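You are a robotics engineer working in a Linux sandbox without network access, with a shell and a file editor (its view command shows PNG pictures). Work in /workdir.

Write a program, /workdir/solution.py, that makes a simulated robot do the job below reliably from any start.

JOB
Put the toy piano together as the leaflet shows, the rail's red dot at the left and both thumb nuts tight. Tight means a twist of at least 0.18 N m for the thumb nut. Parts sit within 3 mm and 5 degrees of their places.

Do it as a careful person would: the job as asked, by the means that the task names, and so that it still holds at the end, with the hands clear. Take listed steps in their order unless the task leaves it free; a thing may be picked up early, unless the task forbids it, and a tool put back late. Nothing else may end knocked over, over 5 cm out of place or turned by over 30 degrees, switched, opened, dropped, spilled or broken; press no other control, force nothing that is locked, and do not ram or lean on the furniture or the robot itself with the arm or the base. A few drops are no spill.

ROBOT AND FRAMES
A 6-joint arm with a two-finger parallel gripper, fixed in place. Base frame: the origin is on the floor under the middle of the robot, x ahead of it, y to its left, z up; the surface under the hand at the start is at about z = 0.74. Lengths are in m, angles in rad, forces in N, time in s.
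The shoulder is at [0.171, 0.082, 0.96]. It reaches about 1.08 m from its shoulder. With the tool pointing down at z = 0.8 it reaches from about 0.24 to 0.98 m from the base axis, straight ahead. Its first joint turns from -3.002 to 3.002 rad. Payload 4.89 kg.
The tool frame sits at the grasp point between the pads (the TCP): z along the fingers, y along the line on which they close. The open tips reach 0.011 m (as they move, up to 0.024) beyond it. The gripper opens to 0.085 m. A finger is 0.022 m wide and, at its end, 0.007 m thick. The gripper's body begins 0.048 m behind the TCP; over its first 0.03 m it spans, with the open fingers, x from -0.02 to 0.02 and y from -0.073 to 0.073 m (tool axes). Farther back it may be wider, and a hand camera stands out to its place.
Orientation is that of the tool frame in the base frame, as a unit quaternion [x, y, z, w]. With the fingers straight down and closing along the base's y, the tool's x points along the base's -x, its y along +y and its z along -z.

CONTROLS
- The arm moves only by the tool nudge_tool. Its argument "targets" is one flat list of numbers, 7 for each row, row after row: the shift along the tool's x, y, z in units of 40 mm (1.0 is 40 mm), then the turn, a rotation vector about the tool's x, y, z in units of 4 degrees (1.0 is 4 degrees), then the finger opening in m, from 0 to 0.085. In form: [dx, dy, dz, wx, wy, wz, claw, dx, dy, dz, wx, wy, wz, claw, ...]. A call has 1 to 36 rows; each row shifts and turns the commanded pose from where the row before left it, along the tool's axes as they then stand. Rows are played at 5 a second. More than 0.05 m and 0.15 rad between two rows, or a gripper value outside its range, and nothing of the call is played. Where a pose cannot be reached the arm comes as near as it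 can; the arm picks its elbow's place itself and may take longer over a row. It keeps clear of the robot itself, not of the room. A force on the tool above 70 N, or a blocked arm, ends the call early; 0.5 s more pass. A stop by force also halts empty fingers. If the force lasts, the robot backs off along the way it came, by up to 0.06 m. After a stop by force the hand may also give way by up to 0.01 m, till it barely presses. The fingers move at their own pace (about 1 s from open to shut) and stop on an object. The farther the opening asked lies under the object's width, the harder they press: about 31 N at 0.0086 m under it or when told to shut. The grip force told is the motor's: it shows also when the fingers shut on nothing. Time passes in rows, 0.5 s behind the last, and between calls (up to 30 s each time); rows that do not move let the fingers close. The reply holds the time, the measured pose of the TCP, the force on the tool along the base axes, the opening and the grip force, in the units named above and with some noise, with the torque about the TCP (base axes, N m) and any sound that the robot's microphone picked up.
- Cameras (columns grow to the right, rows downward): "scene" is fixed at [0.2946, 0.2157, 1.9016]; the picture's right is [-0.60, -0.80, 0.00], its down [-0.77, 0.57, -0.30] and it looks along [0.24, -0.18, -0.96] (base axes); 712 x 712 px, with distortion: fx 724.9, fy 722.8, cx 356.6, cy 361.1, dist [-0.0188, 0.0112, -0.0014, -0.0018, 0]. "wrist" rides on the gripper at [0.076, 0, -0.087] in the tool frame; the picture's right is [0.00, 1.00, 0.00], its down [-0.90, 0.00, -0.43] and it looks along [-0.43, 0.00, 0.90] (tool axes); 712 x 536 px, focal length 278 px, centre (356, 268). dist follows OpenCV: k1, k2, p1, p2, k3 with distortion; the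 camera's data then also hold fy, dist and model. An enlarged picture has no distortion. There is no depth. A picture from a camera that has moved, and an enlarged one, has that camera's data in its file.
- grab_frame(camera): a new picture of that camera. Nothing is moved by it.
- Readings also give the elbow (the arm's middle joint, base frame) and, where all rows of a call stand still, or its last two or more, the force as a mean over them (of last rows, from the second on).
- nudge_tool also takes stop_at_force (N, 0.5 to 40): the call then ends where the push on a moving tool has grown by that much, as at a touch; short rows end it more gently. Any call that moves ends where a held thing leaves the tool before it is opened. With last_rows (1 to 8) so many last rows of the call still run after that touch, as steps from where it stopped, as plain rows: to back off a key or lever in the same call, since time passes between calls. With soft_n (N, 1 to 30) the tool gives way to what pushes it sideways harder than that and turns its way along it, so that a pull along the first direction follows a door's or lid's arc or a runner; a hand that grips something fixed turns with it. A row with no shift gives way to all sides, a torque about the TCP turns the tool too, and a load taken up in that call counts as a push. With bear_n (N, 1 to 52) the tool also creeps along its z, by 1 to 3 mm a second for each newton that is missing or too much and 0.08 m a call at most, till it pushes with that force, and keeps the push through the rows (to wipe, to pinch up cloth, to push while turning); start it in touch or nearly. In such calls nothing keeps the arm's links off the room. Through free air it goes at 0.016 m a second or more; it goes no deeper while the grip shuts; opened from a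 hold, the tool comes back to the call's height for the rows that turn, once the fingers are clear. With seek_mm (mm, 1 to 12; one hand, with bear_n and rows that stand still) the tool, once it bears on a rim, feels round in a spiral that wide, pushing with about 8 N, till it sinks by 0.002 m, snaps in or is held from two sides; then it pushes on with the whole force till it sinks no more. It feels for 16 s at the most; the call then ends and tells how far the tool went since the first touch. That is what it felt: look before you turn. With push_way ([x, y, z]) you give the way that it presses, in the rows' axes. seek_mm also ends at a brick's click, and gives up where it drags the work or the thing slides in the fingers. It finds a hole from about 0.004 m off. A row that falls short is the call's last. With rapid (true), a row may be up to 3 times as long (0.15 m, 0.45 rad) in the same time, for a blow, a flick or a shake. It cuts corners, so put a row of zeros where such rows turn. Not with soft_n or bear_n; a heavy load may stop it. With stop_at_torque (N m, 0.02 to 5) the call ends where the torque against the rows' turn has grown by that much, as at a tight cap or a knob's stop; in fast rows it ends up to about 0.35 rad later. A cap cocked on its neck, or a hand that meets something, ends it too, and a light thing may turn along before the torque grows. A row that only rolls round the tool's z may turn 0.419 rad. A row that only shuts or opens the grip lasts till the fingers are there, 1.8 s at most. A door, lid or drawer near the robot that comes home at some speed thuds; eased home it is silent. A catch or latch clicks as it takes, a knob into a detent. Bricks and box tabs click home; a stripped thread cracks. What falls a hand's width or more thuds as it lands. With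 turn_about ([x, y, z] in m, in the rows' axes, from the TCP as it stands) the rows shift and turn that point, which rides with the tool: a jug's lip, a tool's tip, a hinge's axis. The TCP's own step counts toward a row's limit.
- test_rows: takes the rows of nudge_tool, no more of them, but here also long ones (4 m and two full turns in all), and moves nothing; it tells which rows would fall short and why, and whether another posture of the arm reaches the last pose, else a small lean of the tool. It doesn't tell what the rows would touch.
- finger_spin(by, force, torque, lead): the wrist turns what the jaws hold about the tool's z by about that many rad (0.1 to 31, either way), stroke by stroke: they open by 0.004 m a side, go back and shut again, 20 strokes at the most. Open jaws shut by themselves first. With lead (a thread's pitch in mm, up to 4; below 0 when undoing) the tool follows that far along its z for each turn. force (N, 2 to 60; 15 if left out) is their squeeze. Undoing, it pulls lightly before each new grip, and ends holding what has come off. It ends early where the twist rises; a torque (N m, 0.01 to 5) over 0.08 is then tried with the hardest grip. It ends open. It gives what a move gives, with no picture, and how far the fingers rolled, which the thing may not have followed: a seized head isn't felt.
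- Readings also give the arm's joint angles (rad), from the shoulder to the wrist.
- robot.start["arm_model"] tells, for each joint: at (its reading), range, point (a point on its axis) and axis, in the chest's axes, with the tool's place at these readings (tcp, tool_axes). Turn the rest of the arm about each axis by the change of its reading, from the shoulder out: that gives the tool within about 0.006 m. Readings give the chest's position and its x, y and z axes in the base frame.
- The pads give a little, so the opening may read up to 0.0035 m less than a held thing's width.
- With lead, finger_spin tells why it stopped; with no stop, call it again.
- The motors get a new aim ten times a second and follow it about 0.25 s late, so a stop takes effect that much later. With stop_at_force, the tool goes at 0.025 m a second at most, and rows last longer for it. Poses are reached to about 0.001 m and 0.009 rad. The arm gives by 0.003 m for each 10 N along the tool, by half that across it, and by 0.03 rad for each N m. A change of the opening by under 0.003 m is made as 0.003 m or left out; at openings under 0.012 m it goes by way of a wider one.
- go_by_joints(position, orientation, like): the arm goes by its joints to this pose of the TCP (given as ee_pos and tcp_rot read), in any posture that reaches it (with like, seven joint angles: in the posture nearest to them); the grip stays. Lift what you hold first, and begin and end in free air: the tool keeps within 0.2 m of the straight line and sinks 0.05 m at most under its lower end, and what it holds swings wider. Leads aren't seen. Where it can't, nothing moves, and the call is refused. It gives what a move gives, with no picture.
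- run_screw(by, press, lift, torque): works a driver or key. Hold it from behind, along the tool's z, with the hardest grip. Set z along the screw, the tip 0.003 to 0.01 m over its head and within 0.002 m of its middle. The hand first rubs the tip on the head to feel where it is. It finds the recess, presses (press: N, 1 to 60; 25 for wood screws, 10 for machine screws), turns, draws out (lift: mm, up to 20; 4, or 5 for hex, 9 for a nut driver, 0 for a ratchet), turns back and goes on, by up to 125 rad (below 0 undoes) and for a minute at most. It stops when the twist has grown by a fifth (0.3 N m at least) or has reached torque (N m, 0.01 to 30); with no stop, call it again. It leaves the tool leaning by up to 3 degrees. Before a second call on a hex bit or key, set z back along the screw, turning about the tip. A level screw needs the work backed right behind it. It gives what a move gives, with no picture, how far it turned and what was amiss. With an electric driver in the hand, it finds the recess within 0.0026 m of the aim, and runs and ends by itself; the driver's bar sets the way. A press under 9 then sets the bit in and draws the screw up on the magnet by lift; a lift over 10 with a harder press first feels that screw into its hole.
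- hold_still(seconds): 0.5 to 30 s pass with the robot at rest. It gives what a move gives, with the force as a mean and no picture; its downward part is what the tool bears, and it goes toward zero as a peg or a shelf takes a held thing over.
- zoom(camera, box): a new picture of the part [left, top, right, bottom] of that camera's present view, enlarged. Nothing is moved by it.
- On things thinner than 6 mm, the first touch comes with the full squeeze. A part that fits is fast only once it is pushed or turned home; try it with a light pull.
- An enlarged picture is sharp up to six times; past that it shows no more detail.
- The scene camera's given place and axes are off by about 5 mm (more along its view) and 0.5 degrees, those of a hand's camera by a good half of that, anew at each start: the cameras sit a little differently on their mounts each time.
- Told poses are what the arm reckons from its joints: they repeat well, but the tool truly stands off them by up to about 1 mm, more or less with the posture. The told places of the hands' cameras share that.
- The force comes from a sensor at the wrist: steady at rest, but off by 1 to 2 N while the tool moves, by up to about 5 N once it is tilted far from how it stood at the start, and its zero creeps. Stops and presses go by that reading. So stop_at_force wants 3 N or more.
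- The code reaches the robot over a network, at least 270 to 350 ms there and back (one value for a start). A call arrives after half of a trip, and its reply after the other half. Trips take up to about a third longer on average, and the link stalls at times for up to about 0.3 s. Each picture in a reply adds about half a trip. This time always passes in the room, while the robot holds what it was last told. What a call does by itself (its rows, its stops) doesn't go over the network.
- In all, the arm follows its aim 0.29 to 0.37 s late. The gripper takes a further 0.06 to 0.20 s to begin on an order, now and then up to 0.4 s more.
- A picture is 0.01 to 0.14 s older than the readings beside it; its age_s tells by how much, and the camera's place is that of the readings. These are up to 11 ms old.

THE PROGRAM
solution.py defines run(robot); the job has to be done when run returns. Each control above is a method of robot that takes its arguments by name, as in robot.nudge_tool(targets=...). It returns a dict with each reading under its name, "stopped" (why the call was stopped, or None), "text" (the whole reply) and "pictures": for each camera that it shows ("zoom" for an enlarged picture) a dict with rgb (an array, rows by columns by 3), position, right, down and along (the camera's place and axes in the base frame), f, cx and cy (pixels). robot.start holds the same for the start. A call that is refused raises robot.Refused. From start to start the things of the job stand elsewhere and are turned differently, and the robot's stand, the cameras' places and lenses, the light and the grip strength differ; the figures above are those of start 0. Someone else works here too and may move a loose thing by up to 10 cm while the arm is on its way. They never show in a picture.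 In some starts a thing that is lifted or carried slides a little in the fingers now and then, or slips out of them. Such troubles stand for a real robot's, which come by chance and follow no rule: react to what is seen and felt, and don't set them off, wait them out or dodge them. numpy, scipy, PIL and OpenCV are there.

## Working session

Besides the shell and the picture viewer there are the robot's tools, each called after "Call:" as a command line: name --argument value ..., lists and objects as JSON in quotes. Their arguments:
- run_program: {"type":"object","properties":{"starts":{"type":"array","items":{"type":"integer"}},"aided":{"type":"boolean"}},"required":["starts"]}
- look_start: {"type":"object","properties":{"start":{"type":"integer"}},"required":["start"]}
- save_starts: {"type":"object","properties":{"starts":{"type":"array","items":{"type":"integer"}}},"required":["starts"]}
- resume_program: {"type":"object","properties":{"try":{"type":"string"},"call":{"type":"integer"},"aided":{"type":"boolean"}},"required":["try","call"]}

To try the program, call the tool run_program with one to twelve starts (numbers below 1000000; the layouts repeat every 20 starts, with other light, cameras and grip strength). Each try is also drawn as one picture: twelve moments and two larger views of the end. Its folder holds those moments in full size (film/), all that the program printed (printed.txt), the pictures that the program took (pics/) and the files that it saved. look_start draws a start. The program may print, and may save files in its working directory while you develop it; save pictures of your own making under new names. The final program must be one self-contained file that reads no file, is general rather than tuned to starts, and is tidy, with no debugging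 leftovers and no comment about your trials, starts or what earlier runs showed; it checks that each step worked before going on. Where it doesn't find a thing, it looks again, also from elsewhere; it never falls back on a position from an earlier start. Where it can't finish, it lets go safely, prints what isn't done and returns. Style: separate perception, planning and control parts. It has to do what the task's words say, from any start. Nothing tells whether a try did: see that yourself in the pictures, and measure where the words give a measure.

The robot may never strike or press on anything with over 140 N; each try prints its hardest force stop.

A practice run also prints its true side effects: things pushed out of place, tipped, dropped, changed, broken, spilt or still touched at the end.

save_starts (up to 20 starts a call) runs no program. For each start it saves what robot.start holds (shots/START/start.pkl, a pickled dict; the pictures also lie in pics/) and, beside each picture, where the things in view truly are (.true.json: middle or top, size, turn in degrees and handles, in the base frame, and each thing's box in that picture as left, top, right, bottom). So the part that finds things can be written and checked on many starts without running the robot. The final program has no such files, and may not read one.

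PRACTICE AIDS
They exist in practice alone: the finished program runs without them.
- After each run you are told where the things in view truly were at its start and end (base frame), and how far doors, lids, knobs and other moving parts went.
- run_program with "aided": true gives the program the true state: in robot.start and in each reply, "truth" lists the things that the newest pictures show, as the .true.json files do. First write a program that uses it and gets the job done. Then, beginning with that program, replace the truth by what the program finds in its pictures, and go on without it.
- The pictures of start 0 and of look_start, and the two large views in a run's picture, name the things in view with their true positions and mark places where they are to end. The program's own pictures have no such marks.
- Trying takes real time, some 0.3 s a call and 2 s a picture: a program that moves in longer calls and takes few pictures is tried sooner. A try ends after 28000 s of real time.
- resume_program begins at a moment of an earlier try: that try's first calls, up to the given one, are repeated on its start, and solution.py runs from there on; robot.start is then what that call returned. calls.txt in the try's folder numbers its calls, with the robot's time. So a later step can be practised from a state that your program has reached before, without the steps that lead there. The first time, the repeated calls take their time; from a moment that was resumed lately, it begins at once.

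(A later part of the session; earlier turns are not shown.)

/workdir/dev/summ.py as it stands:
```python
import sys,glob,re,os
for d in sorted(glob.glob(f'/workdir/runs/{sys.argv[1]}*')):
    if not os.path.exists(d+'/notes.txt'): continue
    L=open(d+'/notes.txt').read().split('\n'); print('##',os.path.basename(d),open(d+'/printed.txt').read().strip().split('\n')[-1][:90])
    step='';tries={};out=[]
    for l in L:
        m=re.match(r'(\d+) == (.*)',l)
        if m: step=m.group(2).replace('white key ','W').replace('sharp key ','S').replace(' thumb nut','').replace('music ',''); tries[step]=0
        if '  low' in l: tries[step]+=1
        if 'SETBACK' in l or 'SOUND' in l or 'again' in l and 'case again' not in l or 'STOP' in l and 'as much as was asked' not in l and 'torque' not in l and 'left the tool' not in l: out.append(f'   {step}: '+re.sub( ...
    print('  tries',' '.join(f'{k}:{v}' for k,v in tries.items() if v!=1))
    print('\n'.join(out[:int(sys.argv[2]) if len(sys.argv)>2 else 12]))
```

Call:
run_program --starts '[440,441,442,443,444,445,446,447,448,449,455,456]'

```text
start 440: the program ran to its end; ended at 1256 s after 508 calls; force stops 0; side effects: none; picture: runs/039_start440/film.png
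truly, at the start (base frame, m): toy piano case middle [0.629, 0.025, 0.819], turned -90.0 degrees; right-notched piano key middle [0.565, -0.194, 0.757], turned -88.0 degrees; twin-notched piano key middle [0.563, 0.19, 0.757], turned -92.0 degrees; left-notched piano key middle [0.562, 0.348, 0.757], turned -88.0 degrees; right-notched piano key middle [0.563, 0.243, 0.757], turned -92.0 degrees; twin-notched piano key middle [0.566, -0.3, 0.757], turned -88.0 degrees; twin-notched piano key middle [0.562, 0.296, 0.757], turned -92.0 degrees; left-notched piano key middle [0.565, -0.141, 0.757], turned -88.0 degrees; plain piano key middle [0.565, -0.246, 0.757], turned -92.0 degrees; sharp piano key middle [0.395, 0.413, 0.754], turned 124.0 degrees; sharp piano key middle [0.588, 0.41, 0.763], turned 94.0 degrees; sharp piano key middle [0.562, 0.471, 0.763], turned -89.0 degrees; sharp piano key middle [0.389, -0.266, 0.754], turned -145.0 degrees; sharp piano key middle [0.531, -0.4, 0.763], turned -77.0 degrees; key rail middle [0.689, -0.303, 0.756], turned -84.0 degrees; music rest middle [0.678, 0.265, 0.787], turned -90.0 degrees
truly, at the end (base frame, m): toy piano case middle [0.628, 0.025, 0.819], turned -90.0 degrees; right-notched piano key middle [0.593, 0.037, 0.773], turned -90.0 degrees; twin-notched piano key middle [0.593, 0.084, 0.773], turned -90.0 degrees; left-notched piano key middle [0.594, -0.034, 0.773], turned -90.0 degrees; right-notched piano key middle [0.593, 0.107, 0.773], turned -90.0 degrees; twin-notched piano key middle [0.593, -0.011, 0.773], turned -90.0 degrees; twin-notched piano key middle [0.593, 0.013, 0.773], turned -90.0 degrees; left-notched piano key middle [0.593, 0.06, 0.773], turned -90.0 degrees; plain piano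 key middle [0.593, -0.057, 0.773], turned -90.0 degrees; sharp piano key middle [0.616, -0.022, 0.779], turned -90.0 degrees; sharp piano key middle [0.615, 0.095, 0.779], turned -90.0 degrees; sharp piano key middle [0.616, 0.072, 0.779], turned -90.0 degrees; sharp piano key middle [0.615, 0.025, 0.779], turned -90.0 degrees; sharp piano key middle [0.616, 0.001, 0.779], turned -90.0 degrees; key rail middle [0.641, 0.025, 0.79], turned -90.0 degrees; music rest middle [0.702, 0.025, 0.915], turned -90.0 degrees
Setback (white key 3): the left-notched key isn't where it was
The piano is put together.

start 441: the program ran to its end; ended at 1139 s after 465 calls; force stops 0; side effects: none; picture: runs/039_start441/film.png
truly, at the start (base frame, m): toy piano case middle [0.498, -0.526, 0.819], turned -135.0 degrees; right-notched piano key middle [0.299, -0.618, 0.757], turned 63.0 degrees; twin-notched piano key middle [0.569, -0.363, 0.757], turned -137.0 degrees; left-notched piano key middle [0.681, -0.251, 0.757], turned -133.0 degrees; right-notched piano key middle [0.607, -0.325, 0.757], turned -137.0 degrees; twin-notched piano key middle [0.113, -0.564, 0.748], turned -62.0 degrees; twin-notched piano key middle [0.644, -0.288, 0.757], turned -137.0 degrees; left-notched piano key middle [0.344, -0.585, 0.757], turned 45.0 degrees; plain piano key middle [0.261, -0.671, 0.757], turned -137.0 degrees; sharp piano key middle [0.758, -0.199, 0.763], turned -125.0 degrees; sharp piano key middle [0.584, -0.164, 0.754], turned -18.0 degrees; sharp piano key middle [0.659, -0.08, 0.754], turned 148.0 degrees; sharp piano key middle [0.237, -0.734, 0.763], turned -13.0 degrees; sharp piano key middle [0.169, -0.815, 0.763], turned 49.0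 degrees; key rail middle [0.333, -0.756, 0.756], turned -135.0 degrees; music rest middle [0.703, -0.391, 0.787], turned -135.0 degrees
truly, at the end (base frame, m): toy piano case middle [0.498, -0.526, 0.819], turned -135.0 degrees; right-notched piano key middle [0.482, -0.493, 0.773], turned -135.0 degrees; twin-notched piano key middle [0.515, -0.46, 0.773], turned -135.0 degrees; left-notched piano key middle [0.431, -0.543, 0.773], turned -135.0 degrees; right-notched piano key middle [0.531, -0.443, 0.773], turned -135.0 degrees; twin-notched piano key middle [0.448, -0.527, 0.773], turned -135.0 degrees; twin-notched piano key middle [0.465, -0.51, 0.773], turned -135.0 degrees; left-notched piano key middle [0.498, -0.477, 0.773], turned -135.0 degrees; plain piano key middle [0.415, -0.56, 0.773], turned -135.0 degrees; sharp piano key middle [0.522, -0.485, 0.779], turned -135.0 degrees; sharp piano key middle [0.539, -0.467, 0.779], turned -135.0 degrees; sharp piano key middle [0.455, -0.551, 0.779], turned -135.0 degrees; sharp piano key middle [0.489, -0.517, 0.779], turned -135.0 degrees; sharp piano key middle [0.472, -0.534, 0.779], turned -135.0 degrees; key rail middle [0.508, -0.536, 0.79], turned -135.0 degrees; music rest middle [0.55, -0.579, 0.915], turned -135.0 degrees
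Setback (white key 2): the twin-notched key isn't where it was
The piano is put together.

start 442: the program ran to its end; ended at 1041 s after 497 calls; force stops 0; side effects: none; picture: runs/039_start442/film.png
truly, at the start (base frame, m): toy piano case middle [0.463, -0.491, 0.819], turned -135.0 degrees; right-notched piano key middle [0.262, -0.599, 0.757], turned -133.0 degrees; twin-notched piano key middle [0.534, -0.328, 0.757], turned -137.0 degrees; left-notched piano key middle [0.645, -0.216, 0.757], turned -133.0 degrees; right-notched piano key middle [0.571, -0.29, 0.757], turned -137.0 degrees; twin-notched piano key middle [0.174, -0.713, 0.757], turned -60.0 degrees; twin-notched piano key middle [0.609, -0.253, 0.757], turned -137.0 degrees; left-notched piano key middle [0.3, -0.562, 0.757], turned -133.0 degrees; plain piano key middle [0.226, -0.636, 0.757], turned -137.0 degrees; sharp piano key middle [0.651, -0.148, 0.763], turned 41.0 degrees; sharp piano key middle [0.75, -0.191, 0.763], turned -61.0 degrees; sharp piano key middle [0.548, -0.112, 0.754], turned 175.0 degrees; sharp piano key middle [0.099, -0.571, 0.754], turned 157.0 degrees; sharp piano key middle [0.102, -0.683, 0.763], turned 177.0 degrees; key rail middle [0.297, -0.721, 0.756], turned -135.0 degrees; music rest middle [0.668, -0.356, 0.787], turned -135.0 degrees
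truly, at the end (base frame, m): toy piano case middle [0.463, -0.49, 0.819], turned -135.0 degrees; right-notched piano key middle [0.446, -0.456, 0.773], turned -135.0 degrees; twin-notched piano key middle [0.479, -0.423, 0.773], turned -135.0 degrees; left-notched piano key middle [0.396, -0.506, 0.773], turned -135.0 degrees; right-notched piano key middle [0.496, -0.406, 0.773], turned -135.0 degrees; twin-notched piano key middle [0.413, -0.49, 0.773], turned -135.0 degrees; twin-notched piano key middle [0.43, -0.473, 0.773], turned -135.0 degrees; left-notched piano key middle [0.462, -0.44, 0.773], turned -135.0 degrees; plain piano key middle [0.379, -0.523, 0.773], turned -135.0 degrees; sharp piano key middle [0.504, -0.431, 0.779], turned -135.0 degrees; sharp piano key middle [0.42, -0.514, 0.779], turned -135.0 degrees; sharp piano key middle [0.487, -0.447, 0.779], turned -135.0 degrees; sharp piano key middle [0.454, -0.481, 0.779], turned -135.0 degrees; sharp piano key middle [0.437, -0.497, 0.779], turned -135.0 degrees; key rail middle [0.472, -0.498, 0.79], turned -135.0 degrees; music rest middle [0.515, -0.542, 0.915], turned -135.0 degrees
The piano is put together.

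start 443: the program ran to its end; ended at 987 s after 455 calls; force stops 0; side effects: none; picture: runs/039_start443/film.png
truly, at the start (base frame, m): toy piano case middle [0.624, 0.08, 0.819], turned -90.0 degrees; right-notched piano key middle [0.559, -0.138, 0.757], turned -88.0 degrees; twin-notched piano key middle [0.496, 0.238, 0.758], turned -85.0 degrees; left-notched piano key middle [0.559, 0.404, 0.757], turned -88.0 degrees; right-notched piano key middle [0.559, 0.299, 0.757], turned -92.0 degrees; twin-notched piano key middle [0.559, -0.244, 0.757], turned -88.0 degrees; twin-notched piano key middle [0.559, 0.352, 0.757], turned -92.0 degrees; left-notched piano key middle [0.559, -0.085, 0.757], turned -88.0 degrees; plain piano key middle [0.487, -0.342, 0.757], turned -97.0 degrees; sharp piano key middle [0.415, 0.507, 0.754], turned -161.0 degrees; sharp piano key middle [0.642, 0.539, 0.763], turned 44.0 degrees; sharp piano key middle [0.597, 0.469, 0.763], turned 117.0 degrees; sharp piano key middle [0.376, -0.197, 0.754], turned -175.0 degrees; sharp piano key middle [0.582, -0.362, 0.763], turned 164.0 degrees; key rail middle [0.67, -0.2, 0.756], turned -90.0 degrees; music rest middle [0.674, 0.32, 0.787], turned -90.0 degrees
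truly, at the end (base frame, m): toy piano case middle [0.624, 0.08, 0.819], turned -90.0 degrees; right-notched piano key middle [0.589, 0.162, 0.773], turned -90.0 degrees; twin-notched piano key middle [0.589, 0.139, 0.773], turned -90.0 degrees; left-notched piano key middle [0.588, 0.022, 0.773], turned -90.0 degrees; right-notched piano key middle [0.588, 0.092, 0.773], turned -90.0 degrees; twin-notched piano key middle [0.588, 0.045, 0.773], turned -90.0 degrees; twin-notched piano key middle [0.588, 0.069, 0.773], turned -90.0 degrees; left-notched piano key middle [0.589, 0.115, 0.773], turned -90.0 degrees; plain piano key middle [0.588, -0.002, 0.773], turned -90.0 degrees; sharp piano key middle [0.611, 0.033, 0.779], turned -90.0 degrees; sharp piano key middle [0.611, 0.151, 0.779], turned -90.0 degrees; sharp piano key middle [0.61, 0.057, 0.779], turned -90.0 degrees; sharp piano key middle [0.611, 0.127, 0.779], turned -90.0 degrees; sharp piano key middle [0.611, 0.08, 0.779], turned -90.0 degrees; key rail middle [0.637, 0.08, 0.79], turned -90.0 degrees; music rest middle [0.698, 0.08, 0.915], turned -90.0 degrees
Setback (white key 1): the right-notched key has been moved
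The piano is put together.

start 444: the program ran to its end; ended at 1382 s after 584 calls; force stops 0; side effects: none; picture: runs/039_start444/film.png
truly, at the start (base frame, m): toy piano case middle [0.533, -0.491, 0.819], turned -135.0 degrees; right-notched piano key middle [0.333, -0.599, 0.757], turned -133.0 degrees; twin-notched piano key middle [0.604, -0.327, 0.757], turned -137.0 degrees; left-notched piano key middle [0.555, -0.157, 0.748], turned 104.0 degrees; right-notched piano key middle [0.642, -0.29, 0.757], turned -137.0 degrees; twin-notched piano key middle [0.258, -0.674, 0.757], turned -133.0 degrees; twin-notched piano key middle [0.679, -0.252, 0.757], turned -137.0 degrees; left-notched piano key middle [0.37, -0.562, 0.757], turned -133.0 degrees; plain piano key middle [0.296, -0.636, 0.757], turned -137.0 degrees; sharp piano key middle [0.853, -0.189, 0.763], turned 173.0 degrees; sharp piano key middle [0.775, -0.157, 0.763], turned -136.0 degrees; sharp piano key middle [0.643, -0.089, 0.754], turned -63.0 degrees; sharp piano key middle [0.177, -0.548, 0.754], turned 107.0 degrees; sharp piano key middle [0.142, -0.685, 0.762], turned 38.0 degrees; key rail middle [0.355, -0.737, 0.756], turned 34.0 degrees; music rest middle [0.738, -0.356, 0.787], turned -135.0 degrees
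truly, at the end (base frame, m): toy piano case middle [0.533, -0.49, 0.819], turned -135.0 degrees; right-notched piano key middle [0.516, -0.457, 0.773], turned -135.0 degrees; twin-notched piano key middle [0.55, -0.424, 0.773], turned -136.0 degrees; left-notched piano key middle [0.466, -0.506, 0.773], turned -135.0 degrees; right-notched piano key middle [0.567, -0.407, 0.773], turned -135.0 degrees; twin-notched piano key middle [0.483, -0.49, 0.773], turned -135.0 degrees; twin-notched piano key middle [0.5, -0.473, 0.773], turned -135.0 degrees; left-notched piano key middle [0.533, -0.44, 0.773], turned -135.0 degrees; plain piano key middle [0.45, -0.524, 0.773], turned -135.0 degrees; sharp piano key middle [0.49, -0.514, 0.779], turned -135.0 degrees; sharp piano key middle [0.574, -0.431, 0.779], turned -135.0 degrees; sharp piano key middle [0.557, -0.448, 0.779], turned -135.0 degrees; sharp piano key middle [0.523, -0.481, 0.779], turned -135.0 degrees; sharp piano key middle [0.508, -0.498, 0.779], turned -135.0 degrees; key rail middle [0.542, -0.499, 0.79], turned -135.0 degrees; music rest middle [0.585, -0.542, 0.915], turned -135.0 degrees
Setback (white key 5): the part slipped out of the fingers
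Setback (white key 5): the twin-notched key has been moved
The piano is put together.

start 445: the program ran to its end; ended at 1053 s after 462 calls; force stops 0; side effects: none; picture: runs/039_start445/film.png
truly, at the start (base frame, m): toy piano case middle [0.629, 0.08, 0.819], turned -90.0 degrees; right-notched piano key middle [0.534, -0.144, 0.757], turned -102.0 degrees; twin-notched piano key middle [0.563, 0.245, 0.757], turned -92.0 degrees; left-notched piano key middle [0.537, 0.39, 0.757], turned -90.0 degrees; right-notched piano key middle [0.562, 0.298, 0.757], turned -92.0 degrees; twin-notched piano key middle [0.566, -0.245, 0.757], turned -88.0 degrees; twin-notched piano key middle [0.562, 0.351, 0.757], turned -92.0 degrees; left-notched piano key middle [0.565, -0.086, 0.757], turned -88.0 degrees; plain piano key middle [0.545, -0.368, 0.757], turned 0.0 degrees; sharp piano key middle [0.448, 0.477, 0.754], turned -83.0 degrees; sharp piano key middle [0.616, 0.467, 0.763], turned -1.0 degrees; sharp piano key middle [0.547, 0.498, 0.763], turned -20.0 degrees; sharp piano key middle [0.399, -0.269, 0.754], turned 151.0 degrees; sharp piano key middle [0.601, -0.358, 0.763], turned 157.0 degrees; key rail middle [0.705, -0.233, 0.756], turned -74.0 degrees; music rest middle [0.677, 0.32, 0.787], turned -90.0 degrees
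truly, at the end (base frame, m): toy piano case middle [0.628, 0.08, 0.819], turned -90.0 degrees; right-notched piano key middle [0.593, 0.092, 0.773], turned -90.0 degrees; twin-notched piano key middle [0.593, 0.139, 0.773], turned -90.0 degrees; left-notched piano key middle [0.594, 0.021, 0.773], turned -90.0 degrees; right-notched piano key middle [0.593, 0.162, 0.773], turned -90.0 degrees; twin-notched piano key middle [0.593, 0.068, 0.773], turned -90.0 degrees; twin-notched piano key middle [0.593, 0.045, 0.773], turned -90.0 degrees; left-notched piano key middle [0.593, 0.115, 0.773], turned -90.0 degrees; plain piano key middle [0.594, -0.002, 0.773], turned -90.0 degrees; sharp piano key middle [0.616, 0.033, 0.779], turned -90.0 degrees; sharp piano key middle [0.615, 0.151, 0.779], turned -90.0 degrees; sharp piano key middle [0.616, 0.127, 0.779], turned -90.0 degrees; sharp piano key middle [0.616, 0.08, 0.779], turned -90.0 degrees; sharp piano key middle [0.615, 0.056, 0.779], turned -90.0 degrees; key rail middle [0.642, 0.08, 0.79], turned -90.0 degrees; music rest middle [0.703, 0.081, 0.915], turned -90.0 degrees
The piano is put together.

start 446: the program ran to its end; ended at 1483 s after 689 calls; force stops 0; side effects: none; picture: runs/039_start446/film.png
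truly, at the start (base frame, m): toy piano case middle [0.427, -0.526, 0.819], turned -135.0 degrees; right-notched piano key middle [0.227, -0.635, 0.757], turned -133.0 degrees; twin-notched piano key middle [0.498, -0.363, 0.757], turned -137.0 degrees; left-notched piano key middle [0.61, -0.251, 0.757], turned -133.0 degrees; right-notched piano key middle [0.536, -0.326, 0.757], turned -137.0 degrees; twin-notched piano key middle [0.152, -0.71, 0.757], turned -133.0 degrees; twin-notched piano key middle [0.573, -0.288, 0.757], turned -137.0 degrees; left-notched piano key middle [0.264, -0.597, 0.757], turned -133.0 degrees; plain piano key middle [0.029, -0.757, 0.757], turned 46.0 degrees; sharp piano key middle [0.642, -0.22, 0.763], turned -134.0 degrees; sharp piano key middle [0.495, -0.152, 0.754], turned -167.0 degrees; sharp piano key middle [0.711, -0.223, 0.763], turned 11.0 degrees; sharp piano key middle [0.008, -0.595, 0.754], turned 3.0 degrees; sharp piano key middle [0.125, -0.606, 0.759], turned 37.0 degrees; key rail middle [0.262, -0.757, 0.756], turned -135.0 degrees; music rest middle [0.632, -0.392, 0.787], turned -135.0 degrees
truly, at the end (base frame, m): toy piano case middle [0.427, -0.525, 0.819], turned -135.0 degrees; right-notched piano key middle [0.411, -0.492, 0.773], turned -135.0 degrees; twin-notched piano key middle [0.444, -0.459, 0.773], turned -135.0 degrees; left-notched piano key middle [0.361, -0.542, 0.773], turned -135.0 degrees; right-notched piano key middle [0.461, -0.443, 0.773], turned -135.0 degrees; twin-notched piano key middle [0.378, -0.525, 0.773], turned -135.0 degrees; twin-notched piano key middle [0.394, -0.509, 0.773], turned -135.0 degrees; left-notched piano key middle [0.427, -0.476, 0.773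], turned -135.0 degrees; plain piano key middle [0.344, -0.558, 0.773], turned -136.0 degrees; sharp piano key middle [0.468, -0.467, 0.779], turned -136.0 degrees; sharp piano key middle [0.452, -0.484, 0.779], turned -135.0 degrees; sharp piano key middle [0.385, -0.549, 0.779], turned -135.0 degrees; sharp piano key middle [0.402, -0.533, 0.779], turned -135.0 degrees; sharp piano key middle [0.418, -0.517, 0.779], turned -135.0 degrees; key rail middle [0.436, -0.534, 0.79], turned -136.0 degrees; music rest middle [0.479, -0.578, 0.915], turned -135.0 degrees
Setback (rail): the part slipped out of the fingers
Setback (left thumb nut): the part slipped out of the fingers
Setback (right thumb nut): the part slipped out of the fingers
Setback (right thumb nut): the part slipped out of the fingers
Setback (music rest): the part can't be lifted
Setback (music rest): the part can't be lifted
The piano is put together.

start 447: the program ran to its end; ended at 1334 s after 592 calls; force stops 0; side effects: none; picture: runs/039_start447/film.png
truly, at the start (base frame, m): toy piano case middle [0.604, -0.491, 0.819], turned -135.0 degrees; right-notched piano key middle [0.369, -0.543, 0.757], turned 51.0 degrees; twin-notched piano key middle [0.675, -0.328, 0.757], turned -137.0 degrees; left-notched piano key middle [0.787, -0.216, 0.757], turned -133.0 degrees; right-notched piano key middle [0.712, -0.29, 0.757], turned -137.0 degrees; twin-notched piano key middle [0.328, -0.674, 0.757], turned -133.0 degrees; twin-notched piano key middle [0.688, -0.194, 0.755], turned -126.0 degrees; left-notched piano key middle [0.292, -0.797, 0.757], turned 116.0 degrees; plain piano key middle [0.367, -0.636, 0.757], turned -137.0 degrees; sharp piano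 key middle [0.818, -0.185, 0.763], turned -134.0 degrees; sharp piano key middle [0.786, -0.101, 0.745], turned -56.0 degrees; sharp piano key middle [0.917, -0.183, 0.763], turned 121.0 degrees; sharp piano key middle [0.252, -0.524, 0.754], turned -28.0 degrees; sharp piano key middle [0.216, -0.698, 0.763], turned -15.0 degrees; key rail middle [0.45, -0.75, 0.756], turned -141.0 degrees; music rest middle [0.809, -0.356, 0.787], turned -135.0 degrees
truly, at the end (base frame, m): toy piano case middle [0.604, -0.489, 0.819], turned -135.0 degrees; right-notched piano key middle [0.588, -0.457, 0.773], turned -135.0 degrees; twin-notched piano key middle [0.621, -0.423, 0.773], turned -135.0 degrees; left-notched piano key middle [0.604, -0.44, 0.773], turned -135.0 degrees; right-notched piano key middle [0.638, -0.407, 0.773], turned -135.0 degrees; twin-notched piano key middle [0.554, -0.489, 0.773], turned -135.0 degrees; twin-notched piano key middle [0.57, -0.473, 0.773], turned -135.0 degrees; left-notched piano key middle [0.537, -0.506, 0.773], turned -135.0 degrees; plain piano key middle [0.521, -0.523, 0.773], turned -135.0 degrees; sharp piano key middle [0.645, -0.431, 0.779], turned -135.0 degrees; sharp piano key middle [0.561, -0.514, 0.779], turned -135.0 degrees; sharp piano key middle [0.578, -0.497, 0.779], turned -135.0 degrees; sharp piano key middle [0.628, -0.447, 0.779], turned -135.0 degrees; sharp piano key middle [0.594, -0.48, 0.779], turned -136.0 degrees; key rail middle [0.613, -0.498, 0.79], turned -136.0 degrees; music rest middle [0.655, -0.543, 0.915], turned -135.0 degrees
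Setback (white key 6): the part slipped out of the fingers
Setback (right thumb nut): the part slipped out of the fingers
Setback (music rest): the part slipped out of the fingers
The piano is put together.

start 448: the program ran to its end; ended at 1299 s after 568 calls; force stops 0; side effects: none; picture: runs/039_start448/film.png
truly, at the start (base frame, m): toy piano case middle [0.463, -0.561, 0.819], turned -135.0 degrees; right-notched piano key middle [0.332, -0.466, 0.75], turned 40.0 degrees; twin-notched piano key middle [0.52, -0.406, 0.757], turned -138.0 degrees; left-notched piano key middle [0.643, -0.283, 0.757], turned 36.0 degrees; right-notched piano key middle [0.655, -0.4, 0.757], turned 134.0 degrees; twin-notched piano key middle [0.187, -0.745, 0.757], turned -133.0 degrees; twin-notched piano key middle [0.609, -0.323, 0.757], turned -137.0 degrees; left-notched piano key middle [0.3, -0.628, 0.757], turned 37.0 degrees; plain piano key middle [0.226, -0.707, 0.757], turned -137.0 degrees; sharp piano key middle [0.729, -0.317, 0.763], turned -49.0 degrees; sharp piano key middle [0.704, -0.228, 0.763], turned -136.0 degrees; sharp piano key middle [0.781, -0.2, 0.745], turned 68.0 degrees; sharp piano key middle [0.158, -0.832, 0.763], turned 170.0 degrees; sharp piano key middle [0.068, -0.758, 0.762], turned 28.0 degrees; key rail middle [0.26, -0.866, 0.756], turned -127.0 degrees; music rest middle [0.668, -0.427, 0.787], turned -135.0 degrees
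truly, at the end (base frame, m): toy piano case middle [0.463, -0.561, 0.819], turned -135.0 degrees; right-notched piano key middle [0.496, -0.478, 0.773], turned -135.0 degrees; twin-notched piano key middle [0.479, -0.495, 0.773], turned -135.0 degrees; left-notched piano key middle [0.396, -0.578, 0.773], turned -135.0 degrees; right-notched piano key middle [0.447, -0.528, 0.773], turned -135.0 degrees; twin-notched piano key middle [0.413, -0.561, 0.773], turned -135.0 degrees; twin-notched piano key middle [0.43, -0.545, 0.773], turned -135.0 degrees; left-notched piano key middle [0.463, -0.511, 0.773], turned -135.0 degrees; plain piano key middle [0.38, -0.594, 0.773], turned -135.0 degrees; sharp piano key middle [0.504, -0.502, 0.779], turned -135.0 degrees; sharp piano key middle [0.487, -0.519, 0.779], turned -135.0 degrees; sharp piano key middle [0.421, -0.585, 0.779], turned -135.0 degrees; sharp piano key middle [0.454, -0.552, 0.779], turned -135.0 degrees; sharp piano key middle [0.437, -0.569, 0.779], turned -135.0 degrees; key rail middle [0.473, -0.571, 0.79], turned -135.0 degrees; music rest middle [0.515, -0.614, 0.915], turned -135.0 degrees
The piano is put together.

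start 449: the program ran to its end; ended at 1022 s after 447 calls; force stops 0; side effects: none; picture: runs/039_start449/film.png
truly, at the start (base frame, m): toy piano case middle [0.498, -0.526, 0.819], turned -135.0 degrees; right-notched piano key middle [0.298, -0.635, 0.757], turned -133.0 degrees; twin-notched piano key middle [0.569, -0.363, 0.757], turned -137.0 degrees; left-notched piano key middle [0.681, -0.251, 0.757], turned -133.0 degrees; right-notched piano key middle [0.607, -0.325, 0.757], turned -137.0 degrees; twin-notched piano key middle [0.167, -0.826, 0.757], turned -132.0 degrees; twin-notched piano key middle [0.656, -0.295, 0.757], turned -138.0 degrees; left-notched piano key middle [0.301, -0.56, 0.757], turned -145.0 degrees; plain piano key middle [0.261, -0.671, 0.757], turned -137.0 degrees; sharp piano key middle [0.688, -0.207, 0.763], turned -141.0 degrees; sharp piano key middle [0.549, -0.198, 0.754], turned -84.0 degrees; sharp piano key middle [0.768, -0.164, 0.763], turned -134.0 degrees; sharp piano key middle [0.248, -0.735, 0.763], turned 43.0 degrees; sharp piano key middle [0.116, -0.582, 0.754], turned -38.0 degrees; key rail middle [0.333, -0.756, 0.756], turned -135.0 degrees; music rest middle [0.703, -0.391, 0.787], turned -135.0 degrees
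truly, at the end (base frame, m): toy piano case middle [0.497, -0.526, 0.819], turned -135.0 degrees; right-notched piano key middle [0.481, -0.493, 0.773], turned -135.0 degrees; twin-notched piano key middle [0.515, -0.459, 0.773], turned -135.0 degrees; left-notched piano key middle [0.431, -0.542, 0.773], turned -135.0 degrees; right-notched piano key middle [0.53, -0.442, 0.773], turned -135.0 degrees; twin-notched piano key middle [0.448, -0.526, 0.773], turned -135.0 degrees; twin-notched piano key middle [0.465, -0.509, 0.773], turned -135.0 degrees; left-notched piano key middle [0.498, -0.476, 0.773], turned -135.0 degrees; plain piano key middle [0.414, -0.559, 0.773], turned -136.0 degrees; sharp piano key middle [0.522, -0.484, 0.779], turned -135.0 degrees; sharp piano key middle [0.538, -0.467, 0.779], turned -135.0 degrees; sharp piano key middle [0.455, -0.549, 0.779], turned -135.0 degrees; sharp piano key middle [0.489, -0.517, 0.779], turned -135.0 degrees; sharp piano key middle [0.471, -0.533, 0.779], turned -135.0 degrees; key rail middle [0.506, -0.535, 0.79], turned -135.0 degrees; music rest middle [0.55, -0.578, 0.915], turned -135.0 degrees
Setback (white key 2): the twin-notched key isn't where it was
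The piano is put together.

start 455: the program ran to its end; ended at 1557 s after 696 calls; force stops 0; side effects: none; picture: runs/039_start455/film.png
truly, at the start (base frame, m): toy piano case middle [0.427, -0.526, 0.819], turned -135.0 degrees; right-notched piano key middle [0.227, -0.635, 0.757], turned -133.0 degrees; twin-notched piano key middle [0.498, -0.363, 0.757], turned -137.0 degrees; left-notched piano key middle [0.576, -0.187, 0.757], turned -117.0 degrees; right-notched piano key middle [0.536, -0.326, 0.757], turned -137.0 degrees; twin-notched piano key middle [0.143, -0.7, 0.757], turned 60.0 degrees; twin-notched piano key middle [0.573, -0.288, 0.757], turned -137.0 degrees; left-notched piano key middle [0.264, -0.597, 0.757], turned -133.0 degrees; plain piano key middle [0.19, -0.671, 0.757], turned -137.0 degrees; sharp piano key middle [0.581, -0.067, 0.754], turned -54.0 degrees; sharp piano key middle [0.675, -0.167, 0.763], turned -107.0 degrees; sharp piano key middle [0.755, -0.216, 0.763], turned -53.0 degrees; sharp piano key middle [0.127, -0.779, 0.763], turned -103.0 degrees; sharp piano key middle [0.019, -0.72, 0.745], turned -143.0 degrees; key rail middle [0.25, -0.853, 0.756], turned 39.0 degrees; music rest middle [0.632, -0.392, 0.787], turned -135.0 degrees
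truly, at the end (base frame, m): toy piano case middle [0.426, -0.526, 0.819], turned -135.0 degrees; right-notched piano key middle [0.41, -0.493, 0.773], turned -136.0 degrees; twin-notched piano key middle [0.443, -0.459, 0.773], turned -135.0 degrees; left-notched piano key middle [0.36, -0.543, 0.773], turned -135.0 degrees; right-notched piano key middle [0.46, -0.443, 0.773], turned -135.0 degrees; twin-notched piano key middle [0.376, -0.526, 0.773], turned -136.0 degrees; twin-notched piano key middle [0.393, -0.509, 0.773], turned -135.0 degrees; left-notched piano key middle [0.426, -0.476, 0.773], turned -135.0 degrees; plain piano key middle [0.343, -0.559, 0.773], turned -135.0 degrees; sharp piano key middle [0.45, -0.484, 0.779], turned -135.0 degrees; sharp piano key middle [0.4, -0.533, 0.779], turned -135.0 degrees; sharp piano key middle [0.467, -0.467, 0.779], turned -135.0 degrees; sharp piano key middle [0.417, -0.517, 0.779], turned -136.0 degrees; sharp piano key middle [0.384, -0.55, 0.779], turned -135.0 degrees; key rail middle [0.435, -0.535, 0.79], turned -135.0 degrees; music rest middle [0.478, -0.579, 0.915], turned -135.0 degrees
Setback (white key 2): the twin-notched key isn't where it was
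Setback (white key 4): the part slipped out of the fingers
Setback (sharp key 1): the part slipped out of the fingers
Setback (sharp key 1): the part slipped out of the fingers
Setback (music rest): the music rest isn't home
The piano is put together.

start 456: the program ran to its end; ended at 1649 s after 721 calls; force stops 0; side effects: none; picture: runs/039_start456/film.png
truly, at the start (base frame, m): toy piano case middle [0.533, -0.491, 0.819], turned -135.0 degrees; right-notched piano key middle [0.434, -0.367, 0.75], turned 50.0 degrees; twin-notched piano key middle [0.604, -0.327, 0.757], turned -137.0 degrees; left-notched piano key middle [0.716, -0.216, 0.757], turned -133.0 degrees; right-notched piano key middle [0.642, -0.29, 0.757], turned -137.0 degrees; twin-notched piano key middle [0.258, -0.674, 0.757], turned -133.0 degrees; twin-notched piano key middle [0.669, -0.242, 0.757], turned 42.0 degrees; left-notched piano key middle [0.37, -0.562, 0.757], turned -133.0 degrees; plain piano key middle [0.296, -0.636, 0.757], turned -137.0 degrees; sharp piano key middle [0.748, -0.184, 0.763], turned -134.0 degrees; sharp piano key middle [0.79, -0.145, 0.763], turned -170.0 degrees; sharp piano key middle [0.738, -0.074, 0.745], turned -77.0 degrees; sharp piano key middle [0.226, -0.707, 0.763], turned -136.0 degrees; sharp piano key middle [0.149, -0.713, 0.763], turned -73.0 degrees; key rail middle [0.368, -0.721, 0.756], turned -135.0 degrees; music rest middle [0.738, -0.356, 0.787], turned -135.0 degrees
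truly, at the end (base frame, m): toy piano case middle [0.533, -0.49, 0.819], turned -135.0 degrees; right-notched piano key middle [0.517, -0.457, 0.773], turned -135.0 degrees; twin-notched piano key middle [0.484, -0.491, 0.773], turned -135.0 degrees; left-notched piano key middle [0.467, -0.507, 0.773], turned -135.0 degrees; right-notched piano key middle [0.567, -0.407, 0.773], turned -135.0 degrees; twin-notched piano key middle [0.5, -0.473, 0.773], turned -135.0 degrees; twin-notched piano key middle [0.551, -0.424, 0.773], turned -135.0 degrees; left-notched piano key middle [0.534, -0.441, 0.773], turned -135.0 degrees; plain piano key middle [0.45, -0.523, 0.773], turned -135.0 degrees; sharp piano key middle [0.575, -0.432, 0.779], turned -135.0 degrees; sharp piano key middle [0.558, -0.448, 0.779], turned -135.0 degrees; sharp piano key middle [0.491, -0.515, 0.779], turned -135.0 degrees; sharp piano key middle [0.524, -0.481, 0.779], turned -135.0 degrees; sharp piano key middle [0.507, -0.498, 0.779], turned -135.0 degrees; key rail middle [0.542, -0.5, 0.79], turned -135.0 degrees; music rest middle [0.585, -0.543, 0.915], turned -135.0 degrees
Setback (white key 2): the part slipped out of the fingers
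Setback (white key 4): the part slipped out of the fingers
Setback (white key 5): the part slipped out of the fingers
Setback (sharp key 5): the part slipped out of the fingers
Setback (sharp key 5): the part slipped out of the fingers
The piano is put together.
```

```bash
cd /workdir/dev; python3 summ.py 039 14
```

```text
## 039_start440 The piano is put together.
  tries S1:2 S3:7
   W3: 69 SETBACK the left-notched key isn't where it was
   S2: 243 check again 0.66 [0.1 -0.1 0.6 1.1 0.7 -0.1]
## 039_start441 The piano is put together.
  tries 
   W2: 53 SETBACK the twin-notched key isn't where it was
## 039_start442 The piano is put together.
  tries W7:2 S5:2 right:3

## 039_start443 The piano is put together.
  tries W6:2 S2:2
   W1: 41 SETBACK the right-notched key has been moved
## 039_start444 The piano is put together.
  tries S3:5 S5:4
   W5: 109 SETBACK the part slipped out of the fingers
   W5: 133 SETBACK the twin-notched key has been moved
   rest: 582 check again 0.82 [0.27 -0.13 -0.13 0.03 0.06 0.05]
## 039_start445 The piano is put together.
  tries S1:2 S2:2

## 039_start446 The piano is put together.
  tries rest:2
   S1: 219 check again 0.64 [-0.4 -0.3 0.4 0.7 1.1 -0.3]
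   S2: 246 check again 0.65 [-0.2 0.0 -0.1 0.5 1.4 0.2]
   S5: 315 check again 0.60 [0.0 -0.3 -0.2 0.6 -0.3 -0.0]
   rail: 325 SETBACK the part slipped out of the fingers
   left: 370 SETBACK the part slipped out of the fingers
   right: 462 SETBACK the part slipped out of the fingers
   right: 487 SETBACK the part slipped out of the fingers
   rest: 591 SETBACK the part can't be lifted
   rest: 631 SETBACK the part can't be lifted
## 039_start447 The piano is put together.
  tries W5:3 S3:2 rail:2
   W6: 161 SETBACK the part slipped out of the fingers
   right: 443 SETBACK the part slipped out of the fingers
   rest: 553 SETBACK the part slipped out of the fingers
## 039_start448 The piano is put together.
  tries 
   S1: 292 check again 0.70 [0.0 -0.2 -0.1 0.7 0.0 0.6]
   S5: 386 check again 0.68 [0.4 0.2 0.3 0.8 -1.2 -0.1]
## 039_start449 The piano is put together.
  tries W8:2
   W2: 55 SETBACK the twin-notched key isn't where it was
## 039_start455 The piano is put together.
  tries S2:2 rest:2
   W2: 81 SETBACK the twin-notched key isn't where it was
   W4: 142 SETBACK the part slipped out of the fingers
   S1: 251 SETBACK the part slipped out of the fingers
   S1: 277 SETBACK the part slipped out of the fingers
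   rest: 656 check again 0.65 [4.6 -0.4 4.6 -0.3 -5.0 -0.1]
   rest: 656 SETBACK the music rest isn't home
## 039_start456 The piano is put together.
  tries S2:4 S4:2 S5:4
   W2: 80 SETBACK the part slipped out of the fingers
   W4: 162 SETBACK the part slipped out of the fingers
   W5: 205 SETBACK the part slipped out of the fingers
   S4: 458 check again 0.67 [0.1 -0.6 0.3 0.6 1.3 -0.1]
   S5: 467 SETBACK the part slipped out of the fingers
   S5: 493 SETBACK the part slipped out of the fingers
```

```bash
cd /workdir && wc -l dev/src/*.py && cat dev/build.sh && cat dev/src/a_geometry.py dev/src/b_models.py
```

```text
   173 dev/src/a_geometry.py
   170 dev/src/b_models.py
   231 dev/src/c1_fitting.py
   434 dev/src/c2_finding.py
   113 dev/src/c3_strays.py
   200 dev/src/d1_routes.py
   408 dev/src/d2_grips.py
   150 dev/src/e_control.py
   509 dev/src/f_job.py
  2388 total
#!/bin/bash
# build.sh [extra files...] : concatenates sources into solution.py
cd /workdir/dev
cat src/[a-f]*.py "$@" > ../solution.py
python3 -c "import ast;ast.parse(open('/workdir/solution.py').read())"
import collections
import copy
import functools
import itertools
import operator
import time

import cv2
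import numpy as np
from scipy import ndimage
from scipy.spatial import ConvexHull
from scipy.spatial.transform import Rotation

# =============================================================================
# Geometry. Lengths are in mm, angles in degrees, poses are 4 x 4 matrices.
# =============================================================================

X, Y, Z = np.eye(3)


def pose(position=(0, 0, 0), axes=None):
    matrix = np.eye(4)
    matrix[:3, 3] = position
    if axes is not None:
        matrix[:3, :3] = axes
    return matrix


def shift(x=0.0, y=0.0, z=0.0):
    return pose((x, y, z))


def turn(axis, degrees):
    return pose(axes=Rotation.from_rotvec(np.radians(degrees) * np.asarray(axis, float)).as_matrix())


def inverse(matrix):
    return pose(-matrix[:3, :3].T @ matrix[:3, 3], matrix[:3, :3].T)


def carry(matrix, points):
    return np.asarray(points, float) @ matrix[:3, :3].T + matrix[:3, 3]


def step(vector):
    """The pose for a shift (first three numbers) and a rotation vector (last three)."""
    return pose(vector[:3], Rotation.from_rotvec(np.radians(vector[3:])).as_matrix())


def difference(start, end):
    """The step that leads from one pose to another, in the axes of the first."""
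    relative = inverse(start) @ end
    return np.r_[relative[:3, 3], np.degrees(Rotation.from_matrix(relative[:3, :3]).as_rotvec())]


def nearest_rotation(matrix):
    left, _, right = np.linalg.svd(matrix)
    return left @ right


def unit(vector):
    return vector / np.linalg.norm(vector, axis=-1, keepdims=True)


def heading(vector):
    return np.degrees(np.arctan2(vector[1], vector[0]))


def wrapped(degrees):
    return (degrees + 180) % 360 - 180


def first(items):
    return next(filter(None, items), None)


def box(xs, ys, zs):
    return np.array(list(itertools.product(xs, ys, zs)), float)


def prism(outline, ends, axis):
    """Corners of a flat outline drawn out along one axis (0, 1 or 2)."""
    return np.array([np.insert(np.array(point, float), axis, end) for end in ends for point in outline])


def ring(x, y, radius, sides=16):
    angles = 2 * np.pi * (np.arange(sides) + 0.5) / sides
    return np.c_[x + radius * np.cos(angles), y + radius * np.sin(angles)]


class Solid:
    """The convex hull of some corners."""

    def __init__(self, corners):
        hull = ConvexHull(corners)
        self.corners, planes = hull.points[hull.vertices], hull.equations
        self.planes = planes[np.unique(planes.round(4) + 0.0, axis=0, return_index=True)[1]]

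    def distance(self, points):
        """Negative inside; outside, at most the true distance."""
        return (points @ self.planes[:, :3].T + self.planes[:, 3]).max(axis=-1)

    def edges(self):
        """Two corner numbers and two face normals for each edge."""
        on_face = np.abs(self.corners @ self.planes[:, :3].T + self.planes[:, 3]) < 1e-4
        for a, b in itertools.combinations(range(len(self.planes)), 2):
            shared = np.flatnonzero(on_face[:, a] & on_face[:, b])
            if len(shared) == 2:
                yield shared[0], shared[1], self.planes[a, :3], self.planes[b, :3]

    def hides(self, eye, points, margin):
        """Whether the sight lines from the eye to the points pass through the solid, grown by margin."""
        at_eye = self.planes[:, :3] @ eye + self.planes[:, 3] - margin
        slope = (points - eye) @ self.planes[:, :3].T
        slope[np.abs(slope) < 1e-9] = 1e-9
        crossing = -at_eye / slope
        enters = np.where(slope < 0, crossing, 0).max(axis=1)
        leaves = np.where(slope > 0, crossing, 1).min(axis=1)
        return np.maximum(enters, 0) < np.minimum(leaves, 1)


class Shape:
    """Convex solids with points along their visible edges and along outlines drawn on their faces.

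    Spots tell one side from another: two points, their face's normal, and 1 if the first is poorer in blue, else -1.
    """

    def __init__(self, solids, marks=(), spots=(), spacing=2.5):
        self.spots = spots
        self.solids = [Solid(corners) for corners in solids]
        self.corners = np.vstack([solid.corners for solid in self.solids])
        self.low, self.high = self.corners.min(axis=0), self.corners.max(axis=0)
        self.middle = (self.low + self.high) / 2
        self.radius = np.linalg.norm(self.high - self.low) / 2
        lines = [(solid.corners[i], solid.corners[j], one, other)
                 for solid in self.solids for i, j, one, other in solid.edges()]
        for outline, normal in marks:
            lines += [(a, b, normal, normal) for a, b in zip(outline, np.roll(outline, 1, axis=0))]
        rows = []
        for a, b, one, other in lines:
            count = max(1, round(np.linalg.norm(b - a) / spacing))
            rows += [(a + (b - a) * (k + 0.5) / count, unit(b - a), one, other) for k in range(count)]
        points, along, one, other = np.array(rows).transpose(1, 0, 2)
        free = np.ones(len(points), bool)
        for face, neighbour in ((one, other), (other, one)):
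            inward = np.cross(face, along)
            inward *= -np.sign((inward * neighbour).sum(axis=1, keepdims=True).round(6))
            free &= self.distance(points + 0.1 * face + 0.2 * inward) > 0
        self.points, self.along, self.normals = points, along, np.stack([one, other], 1)
        self.keep(free)

    def joined(self, other, place):
        """This shape with another one fixed to it at a place."""
        whole, axes = copy.copy(self), place[:3, :3]
        whole.solids = self.solids + [Solid(carry(place, solid.corners)) for solid in other.solids]
        whole.points = np.vstack([self.points, carry(place, other.points)])
        whole.along = np.vstack([self.along, other.along @ axes.T])
        whole.normals = np.vstack([self.normals, other.normals @ axes.T])
        return whole

    def keep(self, chosen):
        self.points, self.along, self.normals = self.points[chosen], self.along[chosen], self.normals[chosen]

    def distance(self, points):
        return np.min([solid.distance(points) for solid in self.solids], axis=0)

    def hides(self, eye, points, margin):
        hidden = np.zeros(len(points), bool)
        sight = unit(points - eye)
        near = np.linalg.norm(np.cross(sight, self.middle - eye), axis=1) < self.radius + abs(margin)
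        if near.any():
            hidden[near] = np.any([solid.hides(eye, points[near], margin) for solid in self.solids], axis=0)
        return hidden


# =============================================================================
# Models of the kit and of the hand.
# Kit axes: x to the player's right, y away from the player, z up.
# =============================================================================

KEY_PITCH = 23.5
WHITE_XS = [(k - 3.5) * KEY_PITCH for k in range(8)]
SHARP_XS = [k * KEY_PITCH for k in (-3, -2, 0, 1, 2)]
PIN_ROW = 13.0        # y of the pins under the keys' tails, and of the studs
FELT_TOP = 16.0
CHEEK_TOP = 34.0
RAIL_TOP = 47.8
STUD_X = 107.0
STUD_TOP = 60.0
LID_TOP = 128.0
SLOT_Y = 73.8
MAT_THICKNESS = 9.0
TABLE_HEIGHT = 740.0


def hole(x, y, radius, z, normal):
    return prism(ring(x, y, radius), [z], 2), normal


def white_key(left_notch, right_notch):
    """The origin is the lower end of the hole through the tail."""
    height, half, tail, front, back = 16.8, 11.25, 5.65, -108.2, 12.15
    if left_notch or right_notch:
        solids = [box((-half, half), (front, -65.05), (0, height)),
                  box((-tail if left_notch else -half, tail if right_notch else half), (-65.05, back), (0, height))]
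    else:
        solids = [box((-half, half), (front, back), (0, height))]
    holes = [(0, height, Z), (0, 0, -Z), (-89, 0, -Z)]
    return Shape(solids, [hole(0, y, 2.25, z, normal) for y, z, normal in holes],
                 [((0, y, z), (0, y - 7, z), normal, 1) for y, z, normal in holes]
                 + [((0, -89, height), (0, -96, height), Z, -1)])


def sharp_key():
    sides = (-5.4, 5.4)
    raised = prism([(-63.4, 0), (-15, 0), (-15, 27.8), (-61.4, 27.8), (-63.4, 24.2)], sides, 0)
    return Shape([raised, box(sides, (-15, 11.9), (0, 16.8))],
                 [hole(0, 0, 2.5, 16.8, Z), hole(0, 0, 2.5, 0, -Z), hole(0, -51, 2.5, 0, -Z)], spacing=1.8)


def key_rail():
    holes = [hole(x, 0, 3.6, z, normal) for x in (-STUD_X, STUD_X) for z, normal in ((13.8, Z), (0, -Z))]
    dots = [hole(x, 0, 9.2, 13.8, Z) for x in WHITE_XS]
    warm_end = [((-k * KEY_PITCH + 6.5, 0, 13.8), (k * KEY_PITCH + 6.5, 0, 13.8), Z, 1) for k in (1.5, 2.5, 3.5)]
    return Shape([box((-118.9, 118.9), (-12.9, 12.9), (0, 13.8))], holes + dots, warm_end)


def thumb_nut():
    """A twelve-sided knob, its flats square to x and y, on a round boss."""
    return Shape([prism(ring(0, 0, 13.05, 12), (4.5, 15.8), 2), prism(ring(0, 0, 8, 16), (0, 4.5), 2)],
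                 [hole(0, 0, 3.25, 15.8, Z), hole(0, 0, 3.25, 0, -Z)], spacing=1.6)


def music_rest():
    half = [(55, 0), (55, 62.2), (40, 71.2), (15, 76.1)]
    sheet = prism([(-48, 18), (48, 18), (48, 60), (-48, 60)], [-3], 1)
    red_notes = [((x, -3, 23.3), (x / 2, -3, 22), -Y, 1) for x in (-36.3, 35.7)]
    return Shape([prism(half + [(-x, z) for x, z in half], (-3, 3), 1)], [(sheet, -Y)], red_notes)


def piano_case():
    inner, outer, cheek = 95.5, 118.5, 33.7
    solids = [box((-inner, inner), (26.4, 52.5), (0, cheek)),
              box((-inner, inner), (-104, -96.8), (0, 20.8)),
              box((-inner, inner), (-96.8, 26.4), (0, FELT_TOP)),
              box((-outer, outer), (52.5, 100.9), (0, 122.7)),
              box((-122.5, 122.5), (48.2, 103.4), (122.7, 127.5))]
    for side in (-1, 1):
        wall = [(3.3, 127.5), (10.3, 127.5), (10.3, 140.1), (5.2, 140.1), (3.3, 137.2)]
        solids += [box((side * inner, side * outer), (-104, 52.5), (0, cheek)),
                   prism([(SLOT_Y + side * y, z) for y, z in wall], (-61.2, 61.2), 0),
                   box((side * 55.8, side * 61.2), (SLOT_Y - 3.3, SLOT_Y + 3.3), (127.5, 137.2)),
                   prism(ring(side * STUD_X, PIN_ROW, 3, 12), (cheek, STUD_TOP), 2)]
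    shape = Shape(solids, spacing=3.0)
    shape.keep(shape.points[:, 2] > 3)
    return shape


def case_pins():
    rows = [(WHITE_XS + SHARP_XS, PIN_ROW, 32.3), (WHITE_XS, -76, 28.2), (SHARP_XS, -38, 32.3)]
    return Shape([box((x - 1.8, x + 1.8), (y - 1.8, y + 1.8), (FELT_TOP, top)) for xs, y, top in rows for x in xs])


SHAPES = {
    "right-notched key": white_key(False, True),
    "twin-notched key": white_key(True, True),
    "left-notched key": white_key(True, False),
    "plain key": white_key(False, False),
    "sharp key": sharp_key(),
    "rail": key_rail(),
    "thumb nut": thumb_nut(),
    "music rest": music_rest(),
    "stand": Shape([box((-61.3, 61.3), (-10.3, 10.3), (0, 11.5))]),
    "mat": Shape([box((-460, 460), (-120, 120), (-MAT_THICKNESS, 0))], spacing=8.0),
    "table": Shape([box((-900, 900), (-700, 700), (-60, -MAT_THICKNESS))], spacing=200.0),
    "leaflet": Shape([prism([(0, -9), (190, 280), (300, -9)], (-80, 620), 0)], spacing=30.0),
    "case": piano_case(),
    "pins": case_pins(),
}

FULL_OPENING = 85.0
CAMERA_MOUNT = shift(76.4, 0, -86.9) @ turn(Y, -25.537) @ turn(Z, 90)
CAMERA_FOCAL, CAMERA_CENTRE = 278.0, np.array([356.0, 268.0])


def tip_reach(opening):
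    """How far the fingertips stand beyond the TCP."""
    return np.sqrt(57.2 ** 2 - (opening / 2 - 5.7) ** 2) - 33.2


@functools.lru_cache(maxsize=None)
def hand_shape(opening, with_camera):
    """Fingers, links, palm and camera in the tool's axes, for an opening in whole mm."""
    tip, face = tip_reach(opening), opening / 2
    pivot = np.array([face + 7.8, tip - 44])
    knuckle = np.array([np.interp(opening, (0, 22, 60, 85), values)
                        for values in ((54.5, 58.2, 61.5, 60.6), (-63, -68.6, -79, -87.1))])

    def link(start, end, radius, half_width):
        return prism(np.vstack([ring(*start, radius, 8), ring(*end, radius, 8)]), (-half_width, half_width), 0)

    finger = [box((-11, 11), (face, face + 7), (tip - 38, tip)),
              prism([(face + 7, tip - 6.5), (face + 10, tip - 6.5), (face + 13.5, tip - 11), (face + 13.5, tip - 44),
                     (face + 7, tip - 44)], (-8, 8), 0),
              link(pivot, pivot + (16.8, -6.3), 7.8, 13.5),
              link(pivot + (16.8, -6.3), knuckle, 7.8, 13.5),
              link(pivot, (13.5, -77.2), 6.8, 19.5),
              link(knuckle, (31, -84), 9, 7)]
    palm = [(7, 15, -47.5), (19.5, 21, -55.5), (19.5, 42, -80), (19.5, 38, -100)]
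    body = [np.vstack([box((-x, x), (-y, y), [z]) for x, y, z in palm]),
            prism(ring(0, 0, 40, 12), (-100, -290), 2),
            box((-55, -30), (-22, 22), (-122, -80))]
    camera = [prism([(88, -80), (97, -106), (73, -117), (63, -91)], (-14, 14), 1),
              prism([(70, -100), (75, -113), (37, -129), (37, -113)], (-8, 8), 1)]
    return Shape(finger + [corners * (1, -1, 1) for corners in finger] + body + camera * with_camera, spacing=4.0)


class Body:
    """A shape at a pose in the robot's base frame."""

    def __init__(self, kind, where, shape=None):
        self.kind, self.shape = kind, shape or SHAPES[kind]
        self.pose = pose(where[:3, 3], nearest_rotation(where[:3, :3]))
        self.worth = 0.0

    @property
    def middle(self):
        return carry(self.pose, self.shape.middle)

    @property
    def corners(self):
        return carry(self.pose, self.shape.corners)

    def distance(self, points):
        return self.shape.distance(carry(inverse(self.pose), points))

    def hides(self, eye, points, margin):
        back = inverse(self.pose)
        return self.shape.hides(carry(back, eye), carry(back, points), margin)


def hand_at(tool, opening, with_camera=True):
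    return Body("hand", tool, hand_shape(round(opening), with_camera))
```

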